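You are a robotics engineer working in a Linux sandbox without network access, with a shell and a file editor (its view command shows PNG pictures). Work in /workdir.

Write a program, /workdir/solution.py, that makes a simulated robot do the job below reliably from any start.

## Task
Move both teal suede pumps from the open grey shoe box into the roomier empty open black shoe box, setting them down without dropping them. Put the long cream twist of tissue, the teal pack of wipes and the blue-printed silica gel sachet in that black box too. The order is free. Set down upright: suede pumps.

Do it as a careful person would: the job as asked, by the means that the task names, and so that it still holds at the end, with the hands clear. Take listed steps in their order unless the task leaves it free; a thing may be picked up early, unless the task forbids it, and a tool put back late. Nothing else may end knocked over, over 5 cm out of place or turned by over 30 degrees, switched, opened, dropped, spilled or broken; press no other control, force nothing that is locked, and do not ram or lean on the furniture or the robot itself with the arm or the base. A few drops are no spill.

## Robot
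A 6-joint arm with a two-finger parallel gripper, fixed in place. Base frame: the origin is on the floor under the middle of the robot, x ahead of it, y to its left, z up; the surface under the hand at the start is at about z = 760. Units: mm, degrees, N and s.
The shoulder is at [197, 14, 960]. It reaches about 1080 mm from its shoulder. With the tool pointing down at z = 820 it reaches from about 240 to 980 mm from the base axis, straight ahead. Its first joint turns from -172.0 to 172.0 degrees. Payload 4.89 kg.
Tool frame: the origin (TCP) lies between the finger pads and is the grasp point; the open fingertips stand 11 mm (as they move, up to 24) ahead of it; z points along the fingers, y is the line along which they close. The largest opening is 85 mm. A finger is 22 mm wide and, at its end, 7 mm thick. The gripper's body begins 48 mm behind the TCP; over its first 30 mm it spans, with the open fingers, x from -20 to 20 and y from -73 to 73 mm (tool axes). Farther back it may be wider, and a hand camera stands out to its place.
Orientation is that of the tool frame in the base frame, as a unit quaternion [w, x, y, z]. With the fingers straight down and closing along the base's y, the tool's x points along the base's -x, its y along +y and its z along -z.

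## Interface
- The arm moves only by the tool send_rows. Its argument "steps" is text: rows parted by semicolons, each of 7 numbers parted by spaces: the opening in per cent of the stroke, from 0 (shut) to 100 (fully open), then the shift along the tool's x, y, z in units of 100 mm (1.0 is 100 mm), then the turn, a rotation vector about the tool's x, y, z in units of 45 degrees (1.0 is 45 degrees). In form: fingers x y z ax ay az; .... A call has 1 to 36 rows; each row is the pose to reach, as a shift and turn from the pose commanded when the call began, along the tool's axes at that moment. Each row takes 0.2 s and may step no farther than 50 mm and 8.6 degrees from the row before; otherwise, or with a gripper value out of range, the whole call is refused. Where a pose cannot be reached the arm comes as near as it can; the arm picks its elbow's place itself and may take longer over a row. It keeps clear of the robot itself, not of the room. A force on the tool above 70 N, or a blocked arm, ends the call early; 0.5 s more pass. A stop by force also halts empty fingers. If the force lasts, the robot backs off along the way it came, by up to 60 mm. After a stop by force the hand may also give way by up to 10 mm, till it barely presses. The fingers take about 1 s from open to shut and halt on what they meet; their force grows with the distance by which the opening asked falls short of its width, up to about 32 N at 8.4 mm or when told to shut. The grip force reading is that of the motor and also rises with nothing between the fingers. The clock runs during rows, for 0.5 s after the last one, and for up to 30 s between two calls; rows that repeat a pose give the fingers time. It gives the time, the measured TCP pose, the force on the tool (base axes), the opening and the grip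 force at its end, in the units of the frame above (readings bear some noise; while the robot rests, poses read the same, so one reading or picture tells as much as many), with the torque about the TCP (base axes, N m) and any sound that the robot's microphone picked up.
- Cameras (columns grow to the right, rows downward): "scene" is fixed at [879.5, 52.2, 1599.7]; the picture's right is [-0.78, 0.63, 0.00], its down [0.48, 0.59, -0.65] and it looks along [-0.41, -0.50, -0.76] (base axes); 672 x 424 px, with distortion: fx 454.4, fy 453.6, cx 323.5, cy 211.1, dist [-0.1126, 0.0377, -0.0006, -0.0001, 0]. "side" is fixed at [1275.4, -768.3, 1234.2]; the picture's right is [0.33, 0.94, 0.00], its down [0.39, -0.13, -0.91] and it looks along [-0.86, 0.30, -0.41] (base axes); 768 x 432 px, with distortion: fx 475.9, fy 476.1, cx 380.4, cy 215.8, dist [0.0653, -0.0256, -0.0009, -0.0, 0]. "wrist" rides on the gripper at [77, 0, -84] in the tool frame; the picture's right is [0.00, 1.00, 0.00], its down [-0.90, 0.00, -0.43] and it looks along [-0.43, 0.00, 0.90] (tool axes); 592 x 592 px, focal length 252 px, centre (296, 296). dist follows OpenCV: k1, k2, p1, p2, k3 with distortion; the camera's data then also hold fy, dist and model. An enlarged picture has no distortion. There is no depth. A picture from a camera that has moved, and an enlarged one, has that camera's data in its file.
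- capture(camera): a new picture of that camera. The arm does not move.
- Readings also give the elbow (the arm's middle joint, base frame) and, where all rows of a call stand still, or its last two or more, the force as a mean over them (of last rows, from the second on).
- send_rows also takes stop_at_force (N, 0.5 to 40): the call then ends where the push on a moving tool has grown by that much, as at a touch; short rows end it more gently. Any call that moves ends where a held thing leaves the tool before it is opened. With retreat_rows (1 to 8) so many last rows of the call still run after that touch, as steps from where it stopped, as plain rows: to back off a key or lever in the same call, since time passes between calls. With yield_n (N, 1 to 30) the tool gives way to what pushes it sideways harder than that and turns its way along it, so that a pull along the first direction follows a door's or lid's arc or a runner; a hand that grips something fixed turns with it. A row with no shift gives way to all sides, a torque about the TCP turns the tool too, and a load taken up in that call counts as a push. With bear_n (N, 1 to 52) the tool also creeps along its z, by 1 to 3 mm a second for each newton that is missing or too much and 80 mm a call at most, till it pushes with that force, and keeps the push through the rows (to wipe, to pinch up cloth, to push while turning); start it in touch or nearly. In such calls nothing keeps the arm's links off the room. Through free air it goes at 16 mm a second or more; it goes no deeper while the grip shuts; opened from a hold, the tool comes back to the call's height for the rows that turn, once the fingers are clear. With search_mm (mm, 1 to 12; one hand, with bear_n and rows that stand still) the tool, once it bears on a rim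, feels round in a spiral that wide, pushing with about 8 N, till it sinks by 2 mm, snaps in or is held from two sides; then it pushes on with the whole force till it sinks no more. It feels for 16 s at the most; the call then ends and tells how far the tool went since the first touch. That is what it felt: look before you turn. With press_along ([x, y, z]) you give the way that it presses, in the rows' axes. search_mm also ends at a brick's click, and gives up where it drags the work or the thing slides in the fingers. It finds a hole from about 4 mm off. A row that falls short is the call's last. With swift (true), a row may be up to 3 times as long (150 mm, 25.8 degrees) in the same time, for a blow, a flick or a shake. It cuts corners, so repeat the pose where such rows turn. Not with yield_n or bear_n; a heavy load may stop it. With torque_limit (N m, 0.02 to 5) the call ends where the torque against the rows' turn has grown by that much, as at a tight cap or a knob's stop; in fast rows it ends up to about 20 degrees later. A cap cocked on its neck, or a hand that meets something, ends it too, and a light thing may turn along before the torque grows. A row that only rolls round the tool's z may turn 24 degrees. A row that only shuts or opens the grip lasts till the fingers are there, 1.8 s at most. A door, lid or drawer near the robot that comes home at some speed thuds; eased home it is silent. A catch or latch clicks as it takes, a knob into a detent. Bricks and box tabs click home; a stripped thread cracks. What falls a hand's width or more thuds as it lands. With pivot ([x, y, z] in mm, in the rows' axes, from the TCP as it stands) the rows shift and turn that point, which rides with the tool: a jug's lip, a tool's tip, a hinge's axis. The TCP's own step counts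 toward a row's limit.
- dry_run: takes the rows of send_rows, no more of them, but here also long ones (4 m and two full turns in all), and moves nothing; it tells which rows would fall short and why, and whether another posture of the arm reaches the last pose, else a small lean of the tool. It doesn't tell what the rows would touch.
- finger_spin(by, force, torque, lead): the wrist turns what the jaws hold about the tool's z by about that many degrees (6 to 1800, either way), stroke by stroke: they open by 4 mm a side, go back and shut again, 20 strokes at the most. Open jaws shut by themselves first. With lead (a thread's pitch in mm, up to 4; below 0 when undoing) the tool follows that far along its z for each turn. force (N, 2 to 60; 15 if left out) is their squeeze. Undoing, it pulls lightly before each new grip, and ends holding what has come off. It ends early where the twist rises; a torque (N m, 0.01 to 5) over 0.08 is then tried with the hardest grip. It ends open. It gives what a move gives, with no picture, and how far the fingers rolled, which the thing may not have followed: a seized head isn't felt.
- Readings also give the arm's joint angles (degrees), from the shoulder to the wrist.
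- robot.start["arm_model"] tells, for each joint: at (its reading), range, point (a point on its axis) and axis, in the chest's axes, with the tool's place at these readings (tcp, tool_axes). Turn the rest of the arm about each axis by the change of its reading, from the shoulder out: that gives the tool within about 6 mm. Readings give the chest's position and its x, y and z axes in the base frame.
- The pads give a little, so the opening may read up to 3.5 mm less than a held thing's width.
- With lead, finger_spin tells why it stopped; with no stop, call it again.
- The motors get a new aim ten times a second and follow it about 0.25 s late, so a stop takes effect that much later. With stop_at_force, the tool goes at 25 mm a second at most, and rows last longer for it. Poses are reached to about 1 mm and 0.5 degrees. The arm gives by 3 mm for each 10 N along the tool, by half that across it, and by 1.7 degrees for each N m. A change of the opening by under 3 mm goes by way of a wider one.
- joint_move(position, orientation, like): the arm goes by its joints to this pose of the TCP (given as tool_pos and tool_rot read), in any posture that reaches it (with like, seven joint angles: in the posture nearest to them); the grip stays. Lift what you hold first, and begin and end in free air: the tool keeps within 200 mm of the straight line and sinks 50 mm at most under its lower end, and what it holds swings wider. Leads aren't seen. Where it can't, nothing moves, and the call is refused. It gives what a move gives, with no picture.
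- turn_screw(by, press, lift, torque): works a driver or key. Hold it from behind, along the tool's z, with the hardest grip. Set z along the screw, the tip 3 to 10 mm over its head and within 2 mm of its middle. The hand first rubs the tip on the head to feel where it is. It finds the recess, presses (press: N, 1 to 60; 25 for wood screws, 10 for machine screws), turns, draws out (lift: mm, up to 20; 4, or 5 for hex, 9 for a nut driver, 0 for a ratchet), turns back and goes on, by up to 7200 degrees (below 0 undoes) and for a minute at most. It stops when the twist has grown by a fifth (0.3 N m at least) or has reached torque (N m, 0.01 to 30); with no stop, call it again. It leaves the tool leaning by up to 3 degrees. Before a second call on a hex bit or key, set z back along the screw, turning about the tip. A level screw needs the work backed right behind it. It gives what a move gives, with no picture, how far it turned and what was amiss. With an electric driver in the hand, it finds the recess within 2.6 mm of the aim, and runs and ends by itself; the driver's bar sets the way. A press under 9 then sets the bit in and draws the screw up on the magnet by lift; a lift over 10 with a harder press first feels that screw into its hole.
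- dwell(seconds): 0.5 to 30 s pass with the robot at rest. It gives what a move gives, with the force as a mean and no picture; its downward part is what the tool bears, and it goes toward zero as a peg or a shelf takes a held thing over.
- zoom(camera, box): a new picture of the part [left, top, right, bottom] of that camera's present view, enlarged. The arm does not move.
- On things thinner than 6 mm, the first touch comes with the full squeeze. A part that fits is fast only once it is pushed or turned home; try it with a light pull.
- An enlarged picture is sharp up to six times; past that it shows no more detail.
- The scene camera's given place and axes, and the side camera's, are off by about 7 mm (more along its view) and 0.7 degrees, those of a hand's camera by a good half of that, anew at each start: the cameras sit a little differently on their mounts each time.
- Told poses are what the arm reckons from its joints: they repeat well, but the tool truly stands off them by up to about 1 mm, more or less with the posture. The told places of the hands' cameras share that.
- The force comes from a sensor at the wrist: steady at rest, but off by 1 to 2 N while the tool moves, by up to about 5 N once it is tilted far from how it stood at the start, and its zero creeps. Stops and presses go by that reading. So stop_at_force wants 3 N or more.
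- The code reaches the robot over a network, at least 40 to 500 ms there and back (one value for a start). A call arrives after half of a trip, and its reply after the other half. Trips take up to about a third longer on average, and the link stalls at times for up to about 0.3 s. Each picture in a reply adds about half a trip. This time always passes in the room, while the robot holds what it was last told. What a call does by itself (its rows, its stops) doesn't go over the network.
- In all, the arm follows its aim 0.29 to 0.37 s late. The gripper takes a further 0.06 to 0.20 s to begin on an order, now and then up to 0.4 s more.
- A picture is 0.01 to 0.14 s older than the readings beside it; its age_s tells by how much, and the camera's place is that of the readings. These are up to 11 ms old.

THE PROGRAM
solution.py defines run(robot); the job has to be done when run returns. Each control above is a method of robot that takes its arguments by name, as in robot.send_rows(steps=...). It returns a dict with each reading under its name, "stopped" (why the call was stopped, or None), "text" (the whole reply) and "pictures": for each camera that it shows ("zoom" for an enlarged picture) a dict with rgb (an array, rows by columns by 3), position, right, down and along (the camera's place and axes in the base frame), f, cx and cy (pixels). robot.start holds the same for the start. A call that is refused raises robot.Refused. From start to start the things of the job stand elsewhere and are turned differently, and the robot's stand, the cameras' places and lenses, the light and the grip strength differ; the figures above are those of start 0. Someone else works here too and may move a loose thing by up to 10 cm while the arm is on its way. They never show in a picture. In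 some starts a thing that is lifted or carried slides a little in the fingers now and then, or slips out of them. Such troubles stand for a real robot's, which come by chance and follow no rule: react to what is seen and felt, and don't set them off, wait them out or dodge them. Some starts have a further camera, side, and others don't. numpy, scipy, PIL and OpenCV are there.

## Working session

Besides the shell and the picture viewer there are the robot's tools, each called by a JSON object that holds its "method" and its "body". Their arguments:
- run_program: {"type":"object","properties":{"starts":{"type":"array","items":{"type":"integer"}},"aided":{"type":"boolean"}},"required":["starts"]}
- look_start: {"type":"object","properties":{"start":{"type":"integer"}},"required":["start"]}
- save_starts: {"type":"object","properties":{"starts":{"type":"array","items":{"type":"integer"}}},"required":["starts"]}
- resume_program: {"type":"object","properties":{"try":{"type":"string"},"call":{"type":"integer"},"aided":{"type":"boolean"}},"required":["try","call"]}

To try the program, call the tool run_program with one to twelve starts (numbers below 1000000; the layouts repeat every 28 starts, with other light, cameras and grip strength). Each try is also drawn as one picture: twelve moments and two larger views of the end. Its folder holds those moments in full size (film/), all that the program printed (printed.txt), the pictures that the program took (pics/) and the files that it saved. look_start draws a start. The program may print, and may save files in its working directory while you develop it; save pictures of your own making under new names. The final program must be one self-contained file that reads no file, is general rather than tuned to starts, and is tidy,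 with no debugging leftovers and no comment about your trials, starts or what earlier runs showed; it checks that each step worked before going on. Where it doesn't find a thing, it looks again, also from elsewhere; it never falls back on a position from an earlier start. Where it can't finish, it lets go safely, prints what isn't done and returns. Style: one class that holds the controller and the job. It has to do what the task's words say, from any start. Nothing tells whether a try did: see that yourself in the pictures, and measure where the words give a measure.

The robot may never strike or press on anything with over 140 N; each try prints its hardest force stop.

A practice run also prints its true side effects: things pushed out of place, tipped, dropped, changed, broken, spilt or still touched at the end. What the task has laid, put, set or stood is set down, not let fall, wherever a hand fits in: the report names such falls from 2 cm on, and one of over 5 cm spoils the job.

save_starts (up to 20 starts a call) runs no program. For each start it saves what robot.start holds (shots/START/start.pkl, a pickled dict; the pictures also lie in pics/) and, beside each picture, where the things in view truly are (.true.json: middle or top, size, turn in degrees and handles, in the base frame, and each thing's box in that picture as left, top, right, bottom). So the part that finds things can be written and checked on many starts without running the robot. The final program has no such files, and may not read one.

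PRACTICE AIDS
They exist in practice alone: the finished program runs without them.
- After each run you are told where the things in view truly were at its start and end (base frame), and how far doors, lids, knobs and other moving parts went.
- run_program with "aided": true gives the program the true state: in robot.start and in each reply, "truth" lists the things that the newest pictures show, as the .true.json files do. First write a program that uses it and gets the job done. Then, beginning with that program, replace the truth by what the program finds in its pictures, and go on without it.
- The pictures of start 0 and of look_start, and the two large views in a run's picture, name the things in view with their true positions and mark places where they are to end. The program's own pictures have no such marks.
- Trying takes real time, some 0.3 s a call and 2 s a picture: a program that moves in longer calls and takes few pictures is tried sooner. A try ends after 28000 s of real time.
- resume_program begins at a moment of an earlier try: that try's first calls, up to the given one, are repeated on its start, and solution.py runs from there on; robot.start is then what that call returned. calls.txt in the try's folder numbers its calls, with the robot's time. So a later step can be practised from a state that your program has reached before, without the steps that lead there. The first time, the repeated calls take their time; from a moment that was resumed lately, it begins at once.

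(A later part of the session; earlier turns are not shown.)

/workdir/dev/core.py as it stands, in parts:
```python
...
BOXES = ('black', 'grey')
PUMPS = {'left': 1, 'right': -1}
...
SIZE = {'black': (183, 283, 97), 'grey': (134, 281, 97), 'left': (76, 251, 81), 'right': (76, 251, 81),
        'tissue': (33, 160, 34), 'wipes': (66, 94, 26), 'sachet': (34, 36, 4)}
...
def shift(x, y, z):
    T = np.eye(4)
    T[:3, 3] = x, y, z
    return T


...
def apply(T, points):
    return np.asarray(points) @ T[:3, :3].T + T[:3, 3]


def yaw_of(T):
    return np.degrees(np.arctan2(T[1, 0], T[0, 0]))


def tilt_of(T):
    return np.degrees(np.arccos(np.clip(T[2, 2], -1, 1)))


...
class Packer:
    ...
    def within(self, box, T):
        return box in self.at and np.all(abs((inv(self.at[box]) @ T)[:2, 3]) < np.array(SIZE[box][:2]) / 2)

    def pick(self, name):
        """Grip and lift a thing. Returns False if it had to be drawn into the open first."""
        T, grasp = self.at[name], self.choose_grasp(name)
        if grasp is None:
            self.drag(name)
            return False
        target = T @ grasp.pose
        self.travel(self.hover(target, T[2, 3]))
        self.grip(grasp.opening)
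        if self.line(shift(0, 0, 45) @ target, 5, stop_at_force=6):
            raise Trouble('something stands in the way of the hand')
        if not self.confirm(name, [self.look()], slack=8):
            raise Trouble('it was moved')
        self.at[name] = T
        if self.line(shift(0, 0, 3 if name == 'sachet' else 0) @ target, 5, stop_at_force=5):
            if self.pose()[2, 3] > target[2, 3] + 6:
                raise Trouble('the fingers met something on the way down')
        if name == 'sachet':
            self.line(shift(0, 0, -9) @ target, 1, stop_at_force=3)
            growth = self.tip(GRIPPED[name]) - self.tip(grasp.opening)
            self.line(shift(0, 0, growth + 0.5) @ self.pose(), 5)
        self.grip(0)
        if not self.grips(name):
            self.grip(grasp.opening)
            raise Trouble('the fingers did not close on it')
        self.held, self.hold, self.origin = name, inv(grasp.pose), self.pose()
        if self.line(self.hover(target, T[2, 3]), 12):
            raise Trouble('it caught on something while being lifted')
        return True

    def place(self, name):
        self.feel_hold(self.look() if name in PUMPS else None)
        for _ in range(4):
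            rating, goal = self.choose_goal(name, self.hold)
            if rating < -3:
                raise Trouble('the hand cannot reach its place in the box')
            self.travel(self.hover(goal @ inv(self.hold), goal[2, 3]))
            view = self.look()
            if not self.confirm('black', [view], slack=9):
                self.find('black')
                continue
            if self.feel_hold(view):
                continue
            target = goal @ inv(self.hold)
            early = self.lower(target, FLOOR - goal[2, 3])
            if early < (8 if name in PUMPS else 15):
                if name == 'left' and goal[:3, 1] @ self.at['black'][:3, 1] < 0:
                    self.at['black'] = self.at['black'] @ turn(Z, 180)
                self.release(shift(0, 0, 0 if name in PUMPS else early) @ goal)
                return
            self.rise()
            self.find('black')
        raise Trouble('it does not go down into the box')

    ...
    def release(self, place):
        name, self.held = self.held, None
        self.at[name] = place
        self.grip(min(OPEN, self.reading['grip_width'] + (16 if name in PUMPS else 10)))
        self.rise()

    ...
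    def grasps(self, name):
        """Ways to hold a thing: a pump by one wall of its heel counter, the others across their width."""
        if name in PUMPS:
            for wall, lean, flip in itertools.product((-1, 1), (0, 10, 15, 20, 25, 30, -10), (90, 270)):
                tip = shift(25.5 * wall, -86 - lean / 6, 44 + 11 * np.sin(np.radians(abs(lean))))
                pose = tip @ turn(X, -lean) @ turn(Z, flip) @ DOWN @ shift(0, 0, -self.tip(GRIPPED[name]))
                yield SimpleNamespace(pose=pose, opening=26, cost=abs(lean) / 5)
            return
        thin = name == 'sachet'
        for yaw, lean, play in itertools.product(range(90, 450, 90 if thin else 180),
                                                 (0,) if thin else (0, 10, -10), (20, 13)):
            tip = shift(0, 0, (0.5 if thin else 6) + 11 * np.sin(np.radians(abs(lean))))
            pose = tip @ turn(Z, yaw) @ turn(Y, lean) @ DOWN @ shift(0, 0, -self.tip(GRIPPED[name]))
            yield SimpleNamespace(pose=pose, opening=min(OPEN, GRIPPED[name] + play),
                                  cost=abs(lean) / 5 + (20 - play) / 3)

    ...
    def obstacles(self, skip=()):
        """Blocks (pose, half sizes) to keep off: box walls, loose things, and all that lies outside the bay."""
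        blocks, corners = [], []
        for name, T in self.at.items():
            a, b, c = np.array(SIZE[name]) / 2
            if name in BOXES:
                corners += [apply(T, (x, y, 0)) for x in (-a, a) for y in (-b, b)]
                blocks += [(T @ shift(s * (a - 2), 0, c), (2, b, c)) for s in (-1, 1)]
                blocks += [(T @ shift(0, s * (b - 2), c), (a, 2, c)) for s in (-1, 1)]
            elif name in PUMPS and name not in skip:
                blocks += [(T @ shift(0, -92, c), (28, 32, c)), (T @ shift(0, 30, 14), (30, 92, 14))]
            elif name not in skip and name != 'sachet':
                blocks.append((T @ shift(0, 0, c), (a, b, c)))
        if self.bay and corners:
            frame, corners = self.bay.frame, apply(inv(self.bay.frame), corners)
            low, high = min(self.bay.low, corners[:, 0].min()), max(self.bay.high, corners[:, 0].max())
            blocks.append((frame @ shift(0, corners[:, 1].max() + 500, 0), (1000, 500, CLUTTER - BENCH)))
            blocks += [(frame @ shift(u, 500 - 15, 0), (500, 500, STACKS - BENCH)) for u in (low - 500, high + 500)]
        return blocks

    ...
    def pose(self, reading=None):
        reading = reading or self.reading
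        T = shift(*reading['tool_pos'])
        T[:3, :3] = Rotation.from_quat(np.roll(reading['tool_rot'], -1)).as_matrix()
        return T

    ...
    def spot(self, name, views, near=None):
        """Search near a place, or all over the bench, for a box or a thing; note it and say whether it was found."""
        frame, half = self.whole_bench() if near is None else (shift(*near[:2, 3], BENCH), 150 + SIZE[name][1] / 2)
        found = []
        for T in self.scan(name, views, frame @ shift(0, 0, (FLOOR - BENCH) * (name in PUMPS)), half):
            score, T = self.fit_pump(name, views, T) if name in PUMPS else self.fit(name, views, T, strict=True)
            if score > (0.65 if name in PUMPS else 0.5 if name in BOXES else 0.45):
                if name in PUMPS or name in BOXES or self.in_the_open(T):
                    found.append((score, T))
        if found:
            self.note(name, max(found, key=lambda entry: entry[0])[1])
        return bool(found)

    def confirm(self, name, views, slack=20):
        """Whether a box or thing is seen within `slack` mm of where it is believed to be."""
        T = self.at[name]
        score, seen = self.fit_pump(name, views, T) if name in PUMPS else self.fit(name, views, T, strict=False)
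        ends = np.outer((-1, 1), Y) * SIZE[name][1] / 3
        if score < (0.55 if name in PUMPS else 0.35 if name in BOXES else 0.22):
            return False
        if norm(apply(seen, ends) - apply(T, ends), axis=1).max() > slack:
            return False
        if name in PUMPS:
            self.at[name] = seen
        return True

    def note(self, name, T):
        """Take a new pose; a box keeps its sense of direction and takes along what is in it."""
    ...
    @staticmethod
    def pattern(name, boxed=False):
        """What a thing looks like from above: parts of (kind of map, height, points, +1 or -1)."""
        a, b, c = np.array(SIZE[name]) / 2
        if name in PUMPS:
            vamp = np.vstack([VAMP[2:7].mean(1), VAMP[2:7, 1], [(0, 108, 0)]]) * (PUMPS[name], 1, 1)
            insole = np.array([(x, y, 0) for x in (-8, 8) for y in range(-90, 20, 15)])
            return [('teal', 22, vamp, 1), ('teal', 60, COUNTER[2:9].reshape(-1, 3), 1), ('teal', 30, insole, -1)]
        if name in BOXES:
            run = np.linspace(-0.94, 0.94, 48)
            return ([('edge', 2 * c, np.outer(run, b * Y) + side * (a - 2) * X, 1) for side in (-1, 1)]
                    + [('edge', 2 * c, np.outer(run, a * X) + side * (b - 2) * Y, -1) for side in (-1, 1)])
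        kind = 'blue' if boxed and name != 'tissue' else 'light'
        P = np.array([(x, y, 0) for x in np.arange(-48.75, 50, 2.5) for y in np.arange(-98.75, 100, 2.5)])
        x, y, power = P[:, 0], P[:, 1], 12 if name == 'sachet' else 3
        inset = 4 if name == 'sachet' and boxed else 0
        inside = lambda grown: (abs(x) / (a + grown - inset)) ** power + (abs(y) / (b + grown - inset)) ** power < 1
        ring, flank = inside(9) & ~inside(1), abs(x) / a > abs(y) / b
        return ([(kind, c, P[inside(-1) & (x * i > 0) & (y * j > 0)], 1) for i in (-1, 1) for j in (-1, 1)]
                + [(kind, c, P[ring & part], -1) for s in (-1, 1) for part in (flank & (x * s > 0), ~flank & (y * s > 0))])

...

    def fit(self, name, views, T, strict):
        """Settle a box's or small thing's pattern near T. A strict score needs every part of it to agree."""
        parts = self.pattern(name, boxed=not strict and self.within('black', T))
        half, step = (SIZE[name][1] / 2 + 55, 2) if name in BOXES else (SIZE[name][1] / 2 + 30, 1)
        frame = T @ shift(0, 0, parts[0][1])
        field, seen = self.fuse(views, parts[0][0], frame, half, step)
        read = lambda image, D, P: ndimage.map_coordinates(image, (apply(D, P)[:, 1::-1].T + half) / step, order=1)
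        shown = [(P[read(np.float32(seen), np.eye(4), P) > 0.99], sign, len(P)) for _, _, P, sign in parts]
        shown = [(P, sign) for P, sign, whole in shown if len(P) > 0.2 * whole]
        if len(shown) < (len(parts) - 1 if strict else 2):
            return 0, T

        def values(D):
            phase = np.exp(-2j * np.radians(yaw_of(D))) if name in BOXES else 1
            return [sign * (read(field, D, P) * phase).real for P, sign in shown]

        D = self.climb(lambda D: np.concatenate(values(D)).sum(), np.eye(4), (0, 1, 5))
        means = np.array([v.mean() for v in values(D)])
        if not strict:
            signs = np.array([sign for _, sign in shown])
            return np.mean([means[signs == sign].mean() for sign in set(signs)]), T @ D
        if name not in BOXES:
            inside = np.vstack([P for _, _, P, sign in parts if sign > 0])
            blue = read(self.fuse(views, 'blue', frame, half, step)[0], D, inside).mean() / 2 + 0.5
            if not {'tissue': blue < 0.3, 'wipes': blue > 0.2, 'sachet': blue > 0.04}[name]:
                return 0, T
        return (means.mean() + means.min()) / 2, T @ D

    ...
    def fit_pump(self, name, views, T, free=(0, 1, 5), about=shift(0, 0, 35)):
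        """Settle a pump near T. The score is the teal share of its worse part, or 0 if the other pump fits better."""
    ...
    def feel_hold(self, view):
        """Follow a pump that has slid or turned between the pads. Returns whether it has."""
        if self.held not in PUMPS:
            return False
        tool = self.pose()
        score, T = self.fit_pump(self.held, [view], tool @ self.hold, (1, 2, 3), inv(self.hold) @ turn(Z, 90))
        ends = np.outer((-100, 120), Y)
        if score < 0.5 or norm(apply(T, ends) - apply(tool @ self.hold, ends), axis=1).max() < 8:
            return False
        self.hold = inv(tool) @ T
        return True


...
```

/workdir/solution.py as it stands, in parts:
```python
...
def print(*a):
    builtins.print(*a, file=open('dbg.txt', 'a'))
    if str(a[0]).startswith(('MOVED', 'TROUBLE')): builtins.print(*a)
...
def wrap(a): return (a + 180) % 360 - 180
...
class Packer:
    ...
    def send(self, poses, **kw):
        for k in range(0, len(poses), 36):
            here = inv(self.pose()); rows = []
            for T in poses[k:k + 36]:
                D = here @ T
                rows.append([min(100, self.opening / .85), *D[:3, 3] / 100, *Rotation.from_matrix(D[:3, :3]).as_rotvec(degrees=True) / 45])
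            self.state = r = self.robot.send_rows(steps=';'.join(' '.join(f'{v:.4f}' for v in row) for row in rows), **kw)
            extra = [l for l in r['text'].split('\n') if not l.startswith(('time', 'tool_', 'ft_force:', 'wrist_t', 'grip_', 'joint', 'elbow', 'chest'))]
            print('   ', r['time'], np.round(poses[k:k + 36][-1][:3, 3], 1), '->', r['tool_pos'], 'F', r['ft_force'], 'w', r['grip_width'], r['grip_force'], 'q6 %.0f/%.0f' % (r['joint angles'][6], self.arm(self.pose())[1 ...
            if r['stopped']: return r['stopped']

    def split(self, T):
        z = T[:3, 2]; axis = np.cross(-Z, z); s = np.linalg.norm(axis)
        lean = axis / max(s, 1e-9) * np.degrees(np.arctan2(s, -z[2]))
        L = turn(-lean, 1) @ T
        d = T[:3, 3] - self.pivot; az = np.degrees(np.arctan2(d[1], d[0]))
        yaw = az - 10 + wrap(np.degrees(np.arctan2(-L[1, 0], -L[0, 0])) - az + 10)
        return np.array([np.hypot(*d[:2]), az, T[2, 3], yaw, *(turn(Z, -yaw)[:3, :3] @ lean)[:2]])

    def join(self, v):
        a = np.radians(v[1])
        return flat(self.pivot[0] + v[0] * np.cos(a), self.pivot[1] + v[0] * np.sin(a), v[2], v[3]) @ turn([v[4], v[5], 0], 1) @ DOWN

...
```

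View /workdir/dev/t.png

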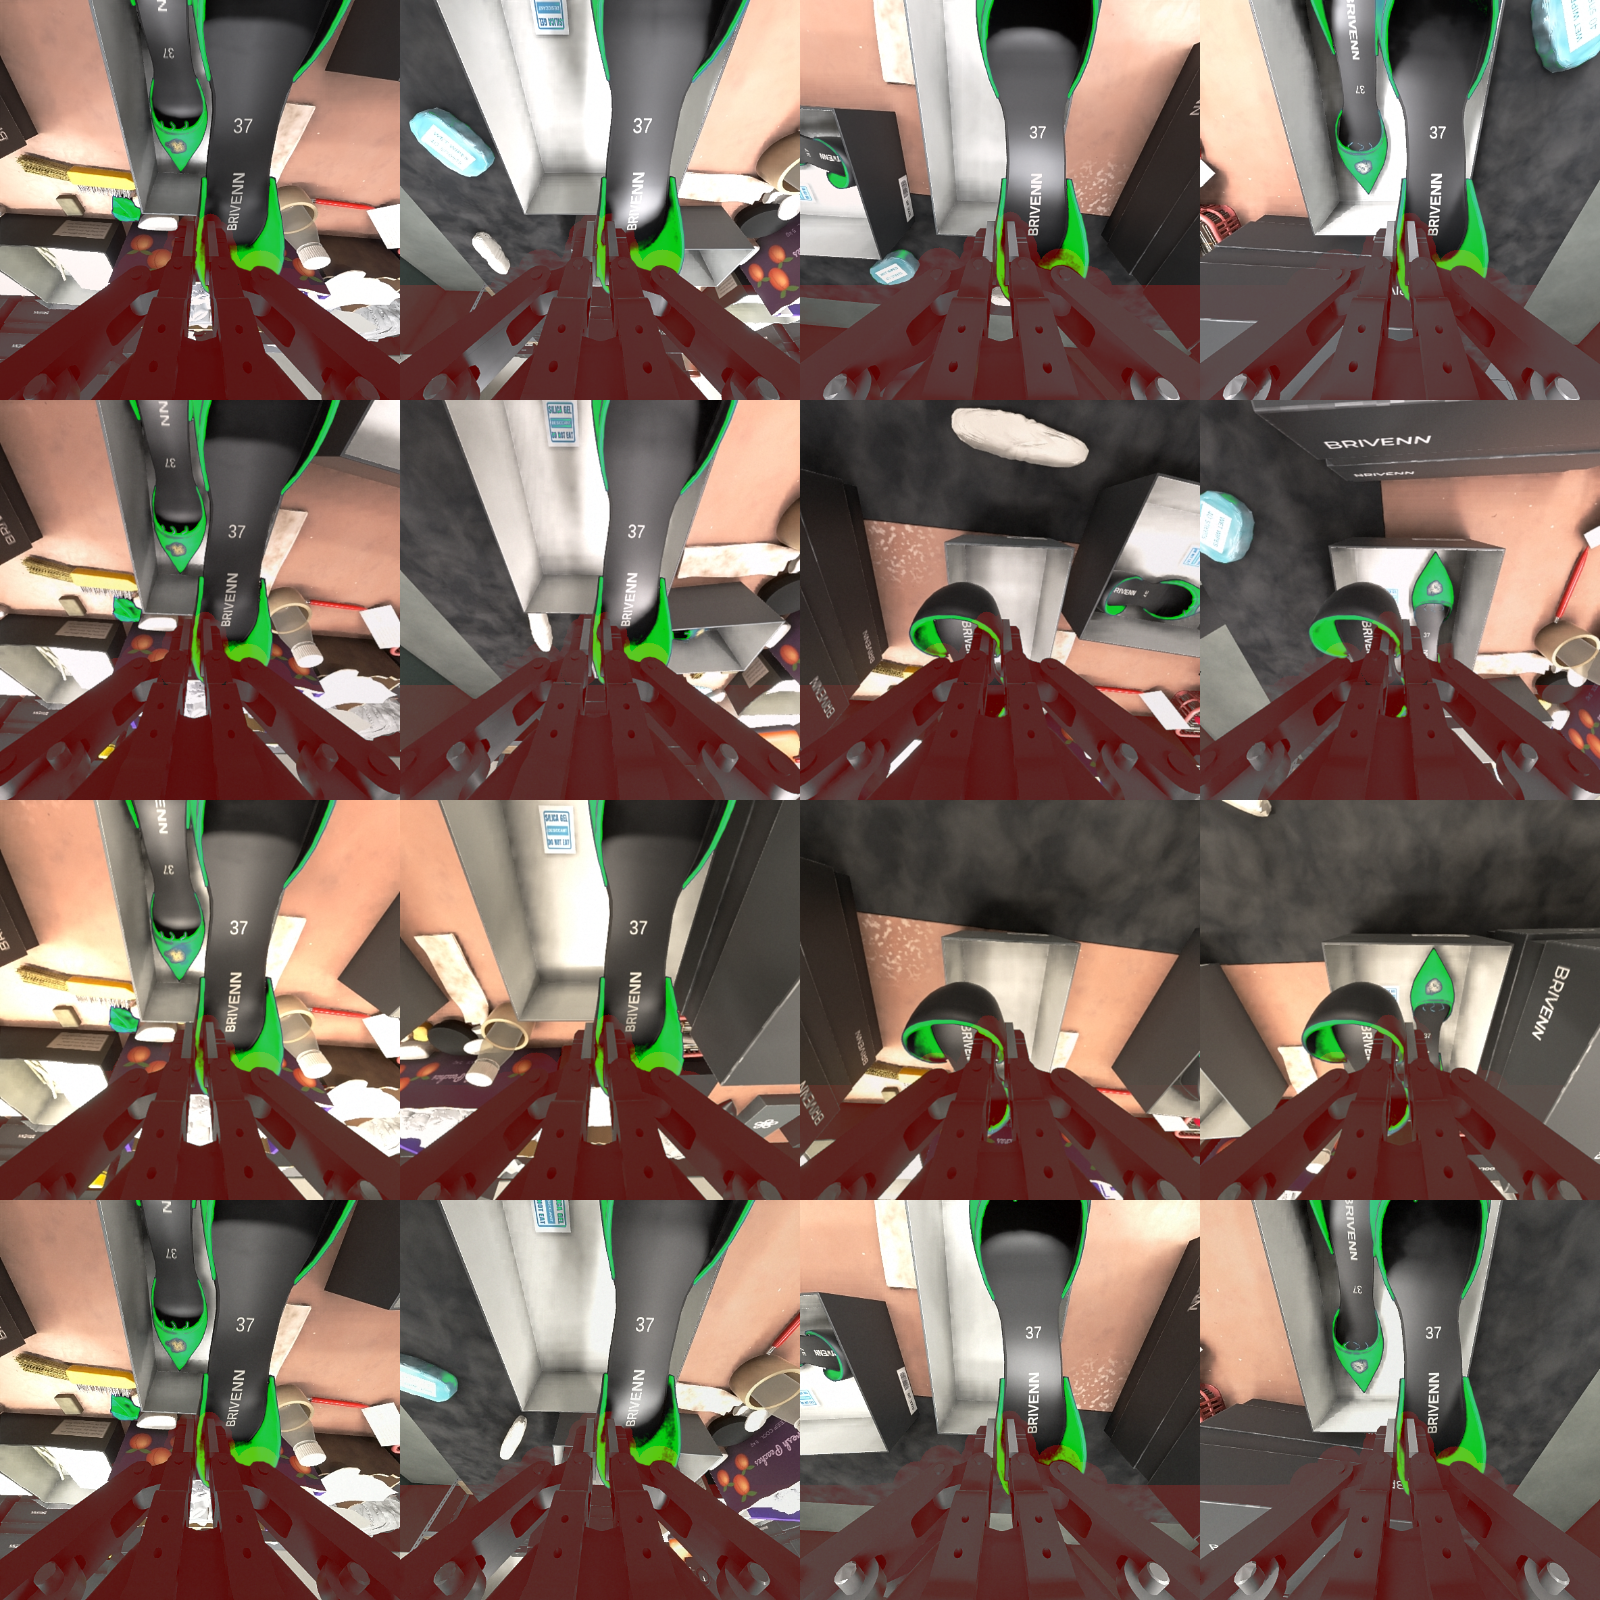

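```bash
cd /workdir/dev && python - <<'E'
s=open('core.py').read()
def rep(a,b):
    global s
    assert s.count(a)==1,(a,s.count(a)); s=s.replace(a,b)
rep("shift(u, 500 - 15, 0)","shift(u, 500 - 50, 0)")
rep("""        parts = self.pattern(name, boxed=not strict and self.within('black', T))
""","""        parts = self.pattern(name, kind)
""")
rep("def fit(self, name, views, T, strict):","def fit(self, name, views, T, strict, kind='light'):")
rep("def pattern(name, boxed=False):","def pattern(name, kind='light'):")
rep("        kind = 'blue' if boxed and name != 'tissue' else 'light'\n","")
rep("inset = 4 if name == 'sachet' and boxed else 0","inset = 4 if (name, kind) == ('sachet', 'blue') else 0")
rep("if len(shown) < (len(parts) - 1 if strict else 2):","if len(shown) < (len(parts) if strict else 1):")
rep("""            return np.mean([means[signs == sign].mean() for sign in set(signs)]), T @ D""",
"""            groups = [means[signs == sign].mean() for sign in set(signs)]
            return min(groups) if name in BOXES else sum(groups) / 2, T @ D""")
rep("""            if not {'tissue': blue < 0.3, 'wipes': blue > 0.2, 'sachet': blue > 0.04}[name]:
                return 0, T
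""","""            if name == 'tissue' and blue > 0.3 or name == 'wipes' and blue < 0.15:
                return 0, T
""")
rep("""        score, seen = self.fit_pump(name, views, T) if name in PUMPS else self.fit(name, views, T, strict=False)
        ends = np.outer((-1, 1), Y) * SIZE[name][1] / 3
        if score < (0.55 if name in PUMPS else 0.35 if name in BOXES else 0.22):
            return False
        if norm(apply(seen, ends) - apply(T, ends), axis=1).max() > slack:
            return False
        if name in PUMPS:
            self.at[name] = seen
        return True
""","""        ends = np.outer((-1, 1), Y) * SIZE[name][1] / 3
        for kind, least in {'sachet': (('light', 0.4), ('blue', 0.25)),
                            'wipes': (('light', 0.4), ('blue', 0.22))}.get(name, (('light', 0.4),)):
            score, seen = self.fit_pump(name, views, T) if name in PUMPS else self.fit(name, views, T, False, kind)
            if score > least and norm(apply(seen, ends) - apply(T, ends), axis=1).max() < slack:
                if name in PUMPS:
                    self.at[name] = seen
                return True
        return False
""")
rep("yield SimpleNamespace(pose=pose, opening=26, cost=abs(lean) / 5)","yield SimpleNamespace(pose=pose, opening=26, cost=abs(lean) / 5 + 1.5 * (pose[1, 0] < 0))")
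rep("axis=1).max() < 8:\n            return False\n        self.hold","axis=1).max() < 25:\n            return False\n        self.hold")
open('core.py','w').write(s)
E
cat > wrap.py <<'E'


# ---- development wrapper
import time, traceback
def _log(*a): print(*a, file=open('dbg.txt', 'a'))
def _short(v):
    if isinstance(v, np.ndarray) and v.shape == (4, 4): return '<%.0f %.0f %.0f y%.0f t%.0f>' % (*v[:3, 3], yaw_of(v), min(tilt_of(v), 180 - tilt_of(v)))
    if isinstance(v, tuple): return '(' + ' '.join(_short(x) for x in v) + ')'
    if isinstance(v, list): return '[%d]' % len(v)
    if isinstance(v, SimpleNamespace): return 'ns' if not hasattr(v, 'opening') else 'G%s o%d c%.1f' % (_short(v.pose), v.opening, v.cost)
    if isinstance(v, (float, np.floating)): return '%.2f' % v
    return str(v)
_depth = [0]
def _trace(name):
    f = getattr(Packer, name)
    def g(self, *a, **k):
        head = '  ' * _depth[0] + name + ' ' + ' '.join(_short(x) for x in a) + ' ' + ' '.join(f'{n}={_short(x)}' for n, x in k.items())
        big = name in ('pack', 'find', 'pick', 'place', 'let_go', 'drag', 'survey', 'inspect', 'right_up')
        if big: _log(head)
        _depth[0] += big
        try: r = f(self, *a, **k)
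        except Exception as e:
            _log(head, 'RAISED', repr(e))
            if name in ('pick', 'place', 'find', 'survey'): print('T', name, a, e)
            raise
        finally: _depth[0] -= big
        if name == 'send':
            q = self.reading; _log('  ' * _depth[0] + '.', q['time'], _short(a[0][-1]), '->', _short(self.pose()), 'F', q['ft_force'], 'w', q['grip_width'], (q['stopped'] or '')[:90].replace('the force on the tool changed by as much as was asked; the commanded pose now lies on', 'TOUCH'), [l for l in q['text'].split('\n') if 'sound' in l or 'heard' in l] or '')
        elif not big: _log(head, '=>', _short(r))
        return r
    setattr(Packer, name, g)
for _n in ('pack', 'find', 'pick', 'place', 'let_go', 'drag', 'survey', 'inspect', 'send', 'spot', 'confirm', 'fit', 'fit_pump', 'choose_grasp', 'lower', 'feel_hold'): _trace(_n)
_look = Packer.look
def _look2(self):
    self.n = getattr(self, 'n', 0) + 1; _log('  ' * _depth[0] + 'LOOK', self.n); return _look(self)
Packer.look = _look2
E
cat > mk.sh <<'E'
#!/bin/bash
cd /workdir/dev; cat core.py wrap.py "$@" > ../solution.py
E
chmod +x mk.sh; ./mk.sh
```

```text
(no output)
```

{"method": "run_program", "body": {"starts": [28,29,32]}}

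```text
start 28: the program ran to its end; ended at 991 s after 301 calls; force stops 0; side effects: none; picture: runs/011_start28/film.png
truly, at the start (base frame, mm): left suede pump middle [572.0, -668.0, 803.0], turned 52.0 degrees; black shoe box top [777.0, -425.0, 762.0], turned -137.0 degrees; right suede pump middle [542.0, -718.0, 803.0], turned -128.0 degrees; tissue twist middle [226.0, -541.0, 777.0], turned -150.0 degrees; leather pump box middle [777.0, -425.0, 809.0], turned -137.0 degrees; sealed wipes pack middle [435.0, -238.0, 773.0], turned 2.0 degrees; silica gel sachet middle [618.0, -257.0, 762.0], turned 90.0 degrees; shoe box lid middle [923.0, -282.0, 909.0], turned -136.0 degrees; shoe box middle [923.0, -282.0, 893.0], turned -135.0 degrees
truly, at the end (base frame, mm): left suede pump middle [814.0, -398.0, 803.0], turned 40.0 degrees; black shoe box top [783.0, -423.0, 762.0], turned -137.0 degrees; right suede pump middle [544.0, -716.0, 803.0], turned -129.0 degrees; tissue twist middle [831.0, -425.0, 810.0], turned -57.0 degrees; leather pump box middle [783.0, -423.0, 809.0], turned -137.0 degrees; sealed wipes pack middle [441.0, -240.0, 773.0], turned 0.0 degrees; silica gel sachet middle [720.0, -420.0, 764.0], turned -137.0 degrees; shoe box lid middle [923.0, -282.0, 909.0], turned -136.0 degrees; bottle cap middle [813.0, -694.0, 877.0], turned -135.0 degrees; shoe box middle [923.0, -282.0, 893.0], turned -135.0 degrees; shoe box lid middle [923.0, -279.0, 819.0], turned -136.0 degrees; small bottle middle [813.0, -694.0, 821.0], turned -135.0 degrees; pen middle [882.0, -609.0, 764.0], turned -137.0 degrees; polishing rag middle [713.0, -681.0, 764.0], its own corners [[636.0, -642.0, 766.0], [675.0, -603.0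, 766.0], [781.0, -720.0, 784.0], [747.0, -752.0, 772.0]], 34% lying open; tape roll middle [813.0, -694.0, 782.0], turned -135.0 degrees; hang tag middle [978.0, -550.0, 789.0], turned -178.0 degrees
T pick ('right',) it was moved
T pick ('right',) it was moved
T pick ('right',) it was moved
T pick ('right',) it was moved
T pick ('right',) it was moved
T pick ('right',) it was moved
T pick ('wipes',) it was moved
T place ('wipes',) it does not go down into the box
T place ('wipes',) it does not go down into the box
T place ('wipes',) it does not go down into the box
T place ('wipes',) it does not go down into the box
T place ('wipes',) it does not go down into the box
Not done: right pump (it was moved).
Not done: pack of wipes (it does not go down into the box).

start 29: the program ran to its end; ended at 310 s after 116 calls; force stops 0; side effects: none; picture: runs/011_start29/film.png
truly, at the start (base frame, mm): left suede pump middle [537.0, -703.0, 803.0], turned 52.0 degrees; black shoe box top [634.0, -452.0, 762.0], turned -42.0 degrees; right suede pump middle [506.0, -753.0, 803.0], turned -128.0 degrees; tissue twist middle [194.0, -552.0, 777.0], turned -130.0 degrees; leather pump box middle [634.0, -452.0, 809.0], turned -42.0 degrees; sealed wipes pack middle [425.0, -382.0, 773.0], turned -99.0 degrees; silica gel sachet middle [636.0, -177.0, 762.0], turned 64.0 degrees
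truly, at the end (base frame, mm): left suede pump middle [663.0, -479.0, 803.0], turned -43.0 degrees; black shoe box top [636.0, -451.0, 762.0], turned -41.0 degrees; right suede pump middle [606.0, -425.0, 803.0], turned 137.0 degrees; tissue twist middle [639.0, -498.0, 810.0], turned -140.0 degrees; leather pump box middle [636.0, -451.0, 809.0], turned -41.0 degrees; sealed wipes pack middle [616.0, -435.0, 801.0], turned -38.0 degrees; silica gel sachet middle [640.0, -396.0, 764.0], turned 138.0 degrees; bottle cap middle [778.0, -730.0, 877.0], turned -135.0 degrees; shoe box lid middle [888.0, -317.0, 909.0], turned -136.0 degrees; shoe box middle [888.0, -317.0, 893.0], turned -135.0 degrees; small bottle middle [778.0, -730.0, 821.0], turned -135.0 degrees; shoe box lid middle [888.0, -314.0, 819.0], turned -136.0 degrees; pen middle [847.0, -644.0, 764.0], turned -137.0 degrees; polishing rag middle [678.0, -716.0, 764.0], its own corners [[601.0, -677.0, 766.0], [639.0, -638.0, 766.0], [746.0, -755.0, 784.0], [712.0, -788.0, 772.0]], 34% lying open; tape roll middle [778.0, -730.0, 782.0], turned -135.0 degrees; hang tag middle [943.0, -585.0, 789.0], turned -178.0 degrees
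Done: all five things lie in the black box and the pumps stand upright.

start 32: the program ran to its end; ended at 448 s after 164 calls; force stops 0; side effects: none; picture: runs/011_start32/film.png
truly, at the start (base frame, mm): left suede pump middle [572.0, -668.0, 803.0], turned 52.0 degrees; black shoe box top [731.0, -378.0, 762.0], turned -136.0 degrees; right suede pump middle [542.0, -718.0, 803.0], turned -128.0 degrees; tissue twist middle [263.0, -496.0, 777.0], turned -128.0 degrees; leather pump box middle [731.0, -378.0, 809.0], turned -136.0 degrees; sealed wipes pack middle [603.0, -234.0, 773.0], turned 41.0 degrees; silica gel sachet middle [627.0, -93.0, 762.0], turned -111.0 degrees; shoe box lid middle [320.0, -874.0, 1088.0], turned -135.0 degrees; packed size 39 shoe box middle [320.0, -874.0, 1073.0], turned -135.0 degrees; shoe box lid middle [311.0, -880.0, 998.0], turned -135.0 degrees; shoe box middle [311.0, -880.0, 983.0], turned -135.0 degrees; shoe box lid middle [310.0, -884.0, 909.0], turned -135.0 degrees
truly, at the end (base frame, mm): left suede pump middle [759.0, -353.0, 803.0], turned 43.0 degrees; black shoe box top [730.0, -377.0, 762.0], turned -136.0 degrees; right suede pump middle [542.0, -717.0, 803.0], turned -128.0 degrees; tissue twist middle [778.0, -381.0, 810.0], turned -47.0 degrees; leather pump box middle [730.0, -377.0, 809.0], turned -136.0 degrees; sealed wipes pack middle [596.0, -208.0, 773.0], turned 41.0 degrees; silica gel sachet middle [669.0, -373.0, 764.0], turned 43.0 degrees; shoe box lid middle [923.0, -282.0, 909.0], turned -136.0 degrees; shoe box middle [923.0, -282.0, 893.0], turned -135.0 degrees; bottle cap middle [813.0, -694.0, 877.0], turned -135.0 degrees; shoe box lid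 middle [923.0, -279.0, 819.0], turned -136.0 degrees; polishing rag middle [713.0, -681.0, 764.0], its own corners [[636.0, -642.0, 766.0], [675.0, -603.0, 766.0], [781.0, -720.0, 784.0], [747.0, -752.0, 772.0]], 34% lying open; small bottle middle [813.0, -694.0, 821.0], turned -135.0 degrees; shoe box middle [556.0, -694.0, 809.0], turned -131.0 degrees; shoe box middle [923.0, -279.0, 804.0], turned -136.0 degrees; pen middle [882.0, -609.0, 764.0], turned -137.0 degrees
T pick ('right',) it was moved
T pick ('right',) it was moved
T pick ('right',) it was moved
T pick ('right',) it was moved
T pick ('right',) it was moved
T pick ('right',) it was moved
Not done: right pump (it was moved).
Not done: pack of wipes (it does not stay in the box).
```

```bash
cd /workdir/runs && awk '/^pack right/{f=1} f' 011_start28/dbg.txt | sed 's/\[[0-9]\] //' | cut -c1-170 | head -32; echo ......; awk '/^pack wipes/{f=1} f' 011_start28/dbg.txt | grep -v " fit " | cut -c1-170 | head -60
```

```text
pack right 
  find right 
    find grey 
      . 151.4 <496 -734 1048 y49 t5> -> <495 -734 1047 y49 t5> F [-0.7, 0.1, 0.1] w 85.1  
      LOOK 16
      fit grey <560 -693 760 y48 t0> strict=True => (0.70 <558 -693 760 y48 t0>)
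      fit grey <492 -759 760 y27 t0> strict=True => (0.31 <491 -759 760 y27 t0>)
      fit grey <595 -657 760 y39 t0> strict=True => (0.22 <593 -658 760 y43 t0>)
      fit grey <482 -720 760 y22 t0> strict=True => (0.19 <480 -732 760 y29 t0>)
      spot grey near=<555 -694 760 y49 t0> => True
    . 154.6 <497 -732 1047 y48 t5> -> <497 -731 1048 y48 t5> F [-0.2, -0.5, 0.1] w 85.1  
    LOOK 17
    fit grey <558 -692 760 y48 t0> strict=True => (0.67 <559 -693 760 y48 t0>)
    fit grey <492 -760 760 y27 t0> strict=True => (0.31 <492 -759 760 y26 t0>)
    fit grey <483 -720 760 y22 t0> strict=True => (0.19 <482 -733 760 y28 t0>)
    fit grey <595 -657 760 y40 t0> strict=True => (0.20 <593 -658 760 y43 t0>)
    spot grey near=<558 -693 760 y48 t0> => True
    fit_pump right <540 -721 762 y-130 t0>  => (0.77 <540 -720 762 y-129 t0>)
    fit_pump right <614 -865 762 y-165 t0>  => (0 <611 -859 762 y-167 t0>)
    fit_pump right <604 -802 762 y15 t0>  => (0 <604 -801 762 y15 t0>)
    fit_pump right <533 -966 762 y125 t0>  => (0 <562 -992 762 y144 t0>)
    spot right near=<559 -693 760 y48 t0> => True
  pick right 
    choose_grasp right  => G<-26 -86 68 y-90 t0> o26 c1.5
    . 161.1 <489 -646 970 y141 t0> -> <489 -646 971 y141 t0> F [0.6, 0.2, 0.3] w 85.1  
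    . 163.2 <489 -646 971 y141 t0> -> <489 -646 970 y141 t0> F [0.2, -0.4, 0.4] w 25.8  
    . 167.9 <489 -646 875 y141 t0> -> <489 -647 876 y140 t0> F [0.2, 0.1, 0.2] w 25.8  
    LOOK 18
    fit_pump right <540 -720 762 y-129 t0>  => (0 <543 -723 762 y-129 t0>)
    confirm right slack=8 => False
  pick right  RAISED Trouble('it was moved')
  let_go  
......
pack wipes 
  find wipes 
    . 326.0 <368 -276 1046 y30 t0> -> <369 -275 1046 y30 t0> F [0.3, 0.2, -0.2] w 84.7  
    LOOK 34
    spot wipes [1] near=<435 -238 760 y90 t0> => True
  pick wipes 
    choose_grasp wipes  => G<0 0 24 y90 t0> o85 c0.0
    . 332.1 <435 -239 926 y-180 t0> -> <436 -240 925 y-180 t0> F [-0.4, -0.5, -0.2] w 84.7  
    . 333.2 <436 -240 925 y-180 t0> -> <436 -240 925 y-180 t0> F [-0.2, -0.5, 0.2] w 84.7  
    . 338.1 <435 -239 829 y-180 t0> -> <435 -239 829 y-179 t0> F [-0.4, -0.4, 0.5] w 84.7  
    LOOK 35
    confirm wipes [1] slack=8 => False
  pick wipes  RAISED Trouble('it was moved')
  let_go  
    . 341.1 <435 -239 913 y-179 t0> -> <435 -239 913 y-179 t0> F [-0.1, -0.1, 0.1] w 84.7  
  find wipes 
    . 343.2 <512 -239 1046 y-180 t0> -> <514 -238 1046 y-180 t0> F [0.2, -0.6, 0.6] w 84.7  
    LOOK 36
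    spot wipes [1] near=<435 -239 760 y90 t0> => True
  pick wipes 
    choose_grasp wipes  => G<0 0 24 y90 t0> o85 c0.0
    . 346.1 <436 -239 926 y-179 t0> -> <436 -239 926 y-180 t0> F [0.8, -0.1, 0.7] w 84.7  
    . 347.2 <436 -239 926 y-180 t0> -> <436 -239 926 y-180 t0> F [0.1, -0.4, 0.3] w 84.7  
    . 352.0 <436 -239 829 y-179 t0> -> <436 -239 829 y-179 t0> F [-0.1, 0.1, 0.0] w 84.7  
    LOOK 37
    confirm wipes [1] slack=8 => True
    . 355.4 <436 -239 784 y-179 t0> -> <436 -238 784 y-179 t0> F [0.6, -0.1, -0.6] w 84.7  
    . 357.7 <436 -238 784 y-179 t0> -> <436 -238 784 y-179 t0> F [-0.2, -0.3, 3.0] w 65.4  
    . 361.0 <436 -239 926 y-179 t0> -> <436 -238 926 y-179 t0> F [0.2, 0.0, 0.0] w 65.4  
  place wipes 
    feel_hold None  => False
    . 365.1 <759 -442 926 y-137 t0> -> <760 -441 925 y-137 t0> F [0.3, -0.5, -0.8] w 65.4  
    LOOK 38
    confirm black [1] slack=9 => True
    feel_hold ns  => False
    . 371.4 <759 -442 802 y-137 t0> -> <759 -442 812 y-137 t0> F [0.2, -0.4, -0.5] w 65.4 stopped in row 25: the force on the tool changed by as much as was asked; the co
    lower <759 -442 786 y-137 t0> 0.00  => 26.33
    . 374.2 <759 -441 926 y-137 t0> -> <759 -441 926 y-137 t0> F [0.3, 0.4, -0.2] w 65.4  
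    find black 
      . 381.8 <721 -477 1046 y43 t0> -> <721 -476 1047 y43 t0> F [-0.4, -0.1, 0.1] w 65.4  
      LOOK 39
      spot black [1] near=<777 -425 760 y43 t0> => True
    . 391.3 <760 -442 926 y-137 t0> -> <760 -442 926 y-138 t0> F [0.3, 0.5, -0.5] w 65.4  
    LOOK 40
    confirm black [1] slack=9 => True
    feel_hold ns  => False
    . 397.6 <760 -442 802 y-137 t0> -> <760 -442 811 y-137 t0> F [0.3, -0.2, -0.9] w 65.4 stopped in row 25: the force on the tool changed by as much as was asked; the co
    lower <760 -442 786 y-137 t0> 0.00  => 25.63
    . 400.5 <760 -442 926 y-137 t0> -> <760 -441 926 y-137 t0> F [0.4, -0.6, -0.2] w 65.4  
    find black 
      . 408.1 <721 -477 1046 y43 t0> -> <722 -476 1046 y42 t0> F [0.5, 0.0, -0.8] w 65.4  
      LOOK 41
      spot black [1] near=<778 -425 760 y43 t0> => True
    . 417.6 <773 -430 926 y-137 t0> -> <772 -430 925 y-136 t0> F [0.7, 0.0, 0.1] w 65.4  
    LOOK 42
    confirm black [1] slack=9 => False
    find black 
      . 425.6 <735 -466 1046 y43 t0> -> <735 -466 1046 y44 t0> F [0.4, 0.0, -0.1] w 65.4  
      LOOK 43
      spot black [1] near=<791 -413 760 y44 t0> => True
```

```bash
cd /workdir/runs && awk '/^pack wipes/{f=1} f' 011_start32/dbg.txt | grep -v " fit " | cut -c1-170 | head -50; ls 011_start32/pics | head -5; ls 011_start32/pics | wc -l
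```

```text
pack wipes 
  find wipes 
    . 308.4 <547 -281 1046 y43 t0> -> <547 -280 1046 y43 t0> F [0.4, -0.6, 0.2] w 85.3  
    LOOK 34
    spot wipes [1] near=<603 -228 760 y133 t0> => True
  pick wipes 
    choose_grasp wipes  => None
    drag wipes 
      . 312.9 <601 -231 926 y105 t0> -> <600 -231 926 y105 t1> F [0.2, -0.3, 0.2] w 85.3  
      . 314.9 <600 -231 926 y105 t1> -> <600 -231 926 y105 t0> F [0.6, -0.2, 0.2] w 0.0  
      . 319.9 <601 -231 824 y105 t0> -> <601 -232 824 y105 t0> F [0.1, -0.2, 0.4] w 0.0  
      . 322.8 <601 -231 798 y105 t0> -> <601 -231 811 y105 t0> F [0.5, -0.1, 1.2] w 0.0 stopped in row 11: the force on the tool changed by as much as was asked; the comm
      . 325.8 <591 -177 811 y105 t0> -> <592 -176 810 y105 t0> F [0.7, -0.4, 0.2] w 0.0  
      . 328.6 <592 -176 926 y105 t0> -> <591 -177 927 y105 t0> F [0.0, -0.4, 0.3] w 0.0  
  find wipes 
    . 330.6 <606 -252 1046 y101 t0> -> <606 -253 1046 y101 t0> F [0.7, -0.1, 0.1] w 85.3  
    LOOK 35
    spot wipes [1] near=<591 -177 760 y131 t0> => True
  pick wipes 
    choose_grasp wipes  => None
    drag wipes 
      . 335.2 <601 -220 926 y180 t0> -> <602 -220 926 y180 t0> F [0.1, -0.1, 0.2] w 85.3  
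      . 337.4 <602 -220 926 y180 t0> -> <602 -220 926 y180 t0> F [0.2, -0.1, 0.0] w 0.0  
      . 342.4 <601 -220 824 y-180 t0> -> <601 -221 824 y180 t0> F [0.0, -0.2, 0.4] w 0.0  
      . 345.6 <601 -220 798 y180 t0> -> <601 -220 811 y-180 t0> F [1.0, -0.1, 0.7] w 0.0 stopped in row 13: the force on the tool changed by as much as was asked; the com
      . 348.6 <546 -220 811 y-180 t0> -> <546 -220 811 y-180 t0> F [0.4, 0.1, 0.4] w 0.0  
      . 351.4 <546 -220 926 y-180 t0> -> <546 -220 926 y-180 t0> F [0.1, -0.7, -0.2] w 0.0  
  find wipes 
    . 353.4 <622 -206 1046 y-170 t0> -> <622 -208 1046 y-170 t0> F [0.6, -0.1, 0.2] w 85.3  
    LOOK 36
    spot wipes [1] near=<546 -220 760 y130 t0> => True
  pick wipes 
    choose_grasp wipes  => None
    drag wipes 
      . 357.0 <594 -219 926 y180 t0> -> <594 -219 926 y-180 t0> F [0.3, -0.3, -0.1] w 85.3  
      . 359.0 <594 -219 926 y-180 t0> -> <594 -220 926 y-180 t0> F [0.4, -0.5, 0.4] w 0.0  
      . 364.0 <594 -219 824 y-180 t0> -> <595 -219 825 y-180 t0> F [-0.3, -0.3, 0.8] w 0.0  
      . 367.1 <594 -219 798 y-180 t0> -> <595 -219 811 y180 t0> F [0.4, 0.1, 1.7] w 0.0 stopped in row 12: the force on the tool changed by as much as was asked; the comm
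      . 370.3 <605 -165 811 y180 t0> -> <604 -165 811 y180 t0> F [0.2, 0.2, 0.5] w 0.0  
      . 373.1 <604 -165 926 y180 t0> -> <604 -166 926 y180 t1> F [0.0, 0.0, 0.0] w 0.0  
  find wipes 
    . 375.2 <680 -152 1046 y-170 t0> -> <680 -153 1045 y-170 t1> F [0.1, -0.5, 0.0] w 85.3  
    LOOK 37
    spot wipes [1] near=<604 -165 760 y130 t0> => True
  pick wipes 
    choose_grasp wipes  => None
    drag wipes 
      . 378.8 <594 -217 926 y180 t0> -> <594 -217 926 y-180 t0> F [0.4, -0.2, -0.1] w 85.3  
      . 381.0 <594 -217 926 y-180 t0> -> <594 -217 926 y-180 t0> F [0.6, -0.2, 0.2] w 0.0  
      . 386.0 <594 -217 824 y-180 t0> -> <594 -218 825 y180 t0> F [0.2, -0.4, 0.5] w 0.0  
000_scene.json
000_scene.png
000_side.json
000_side.png
000_wrist.json
88
```

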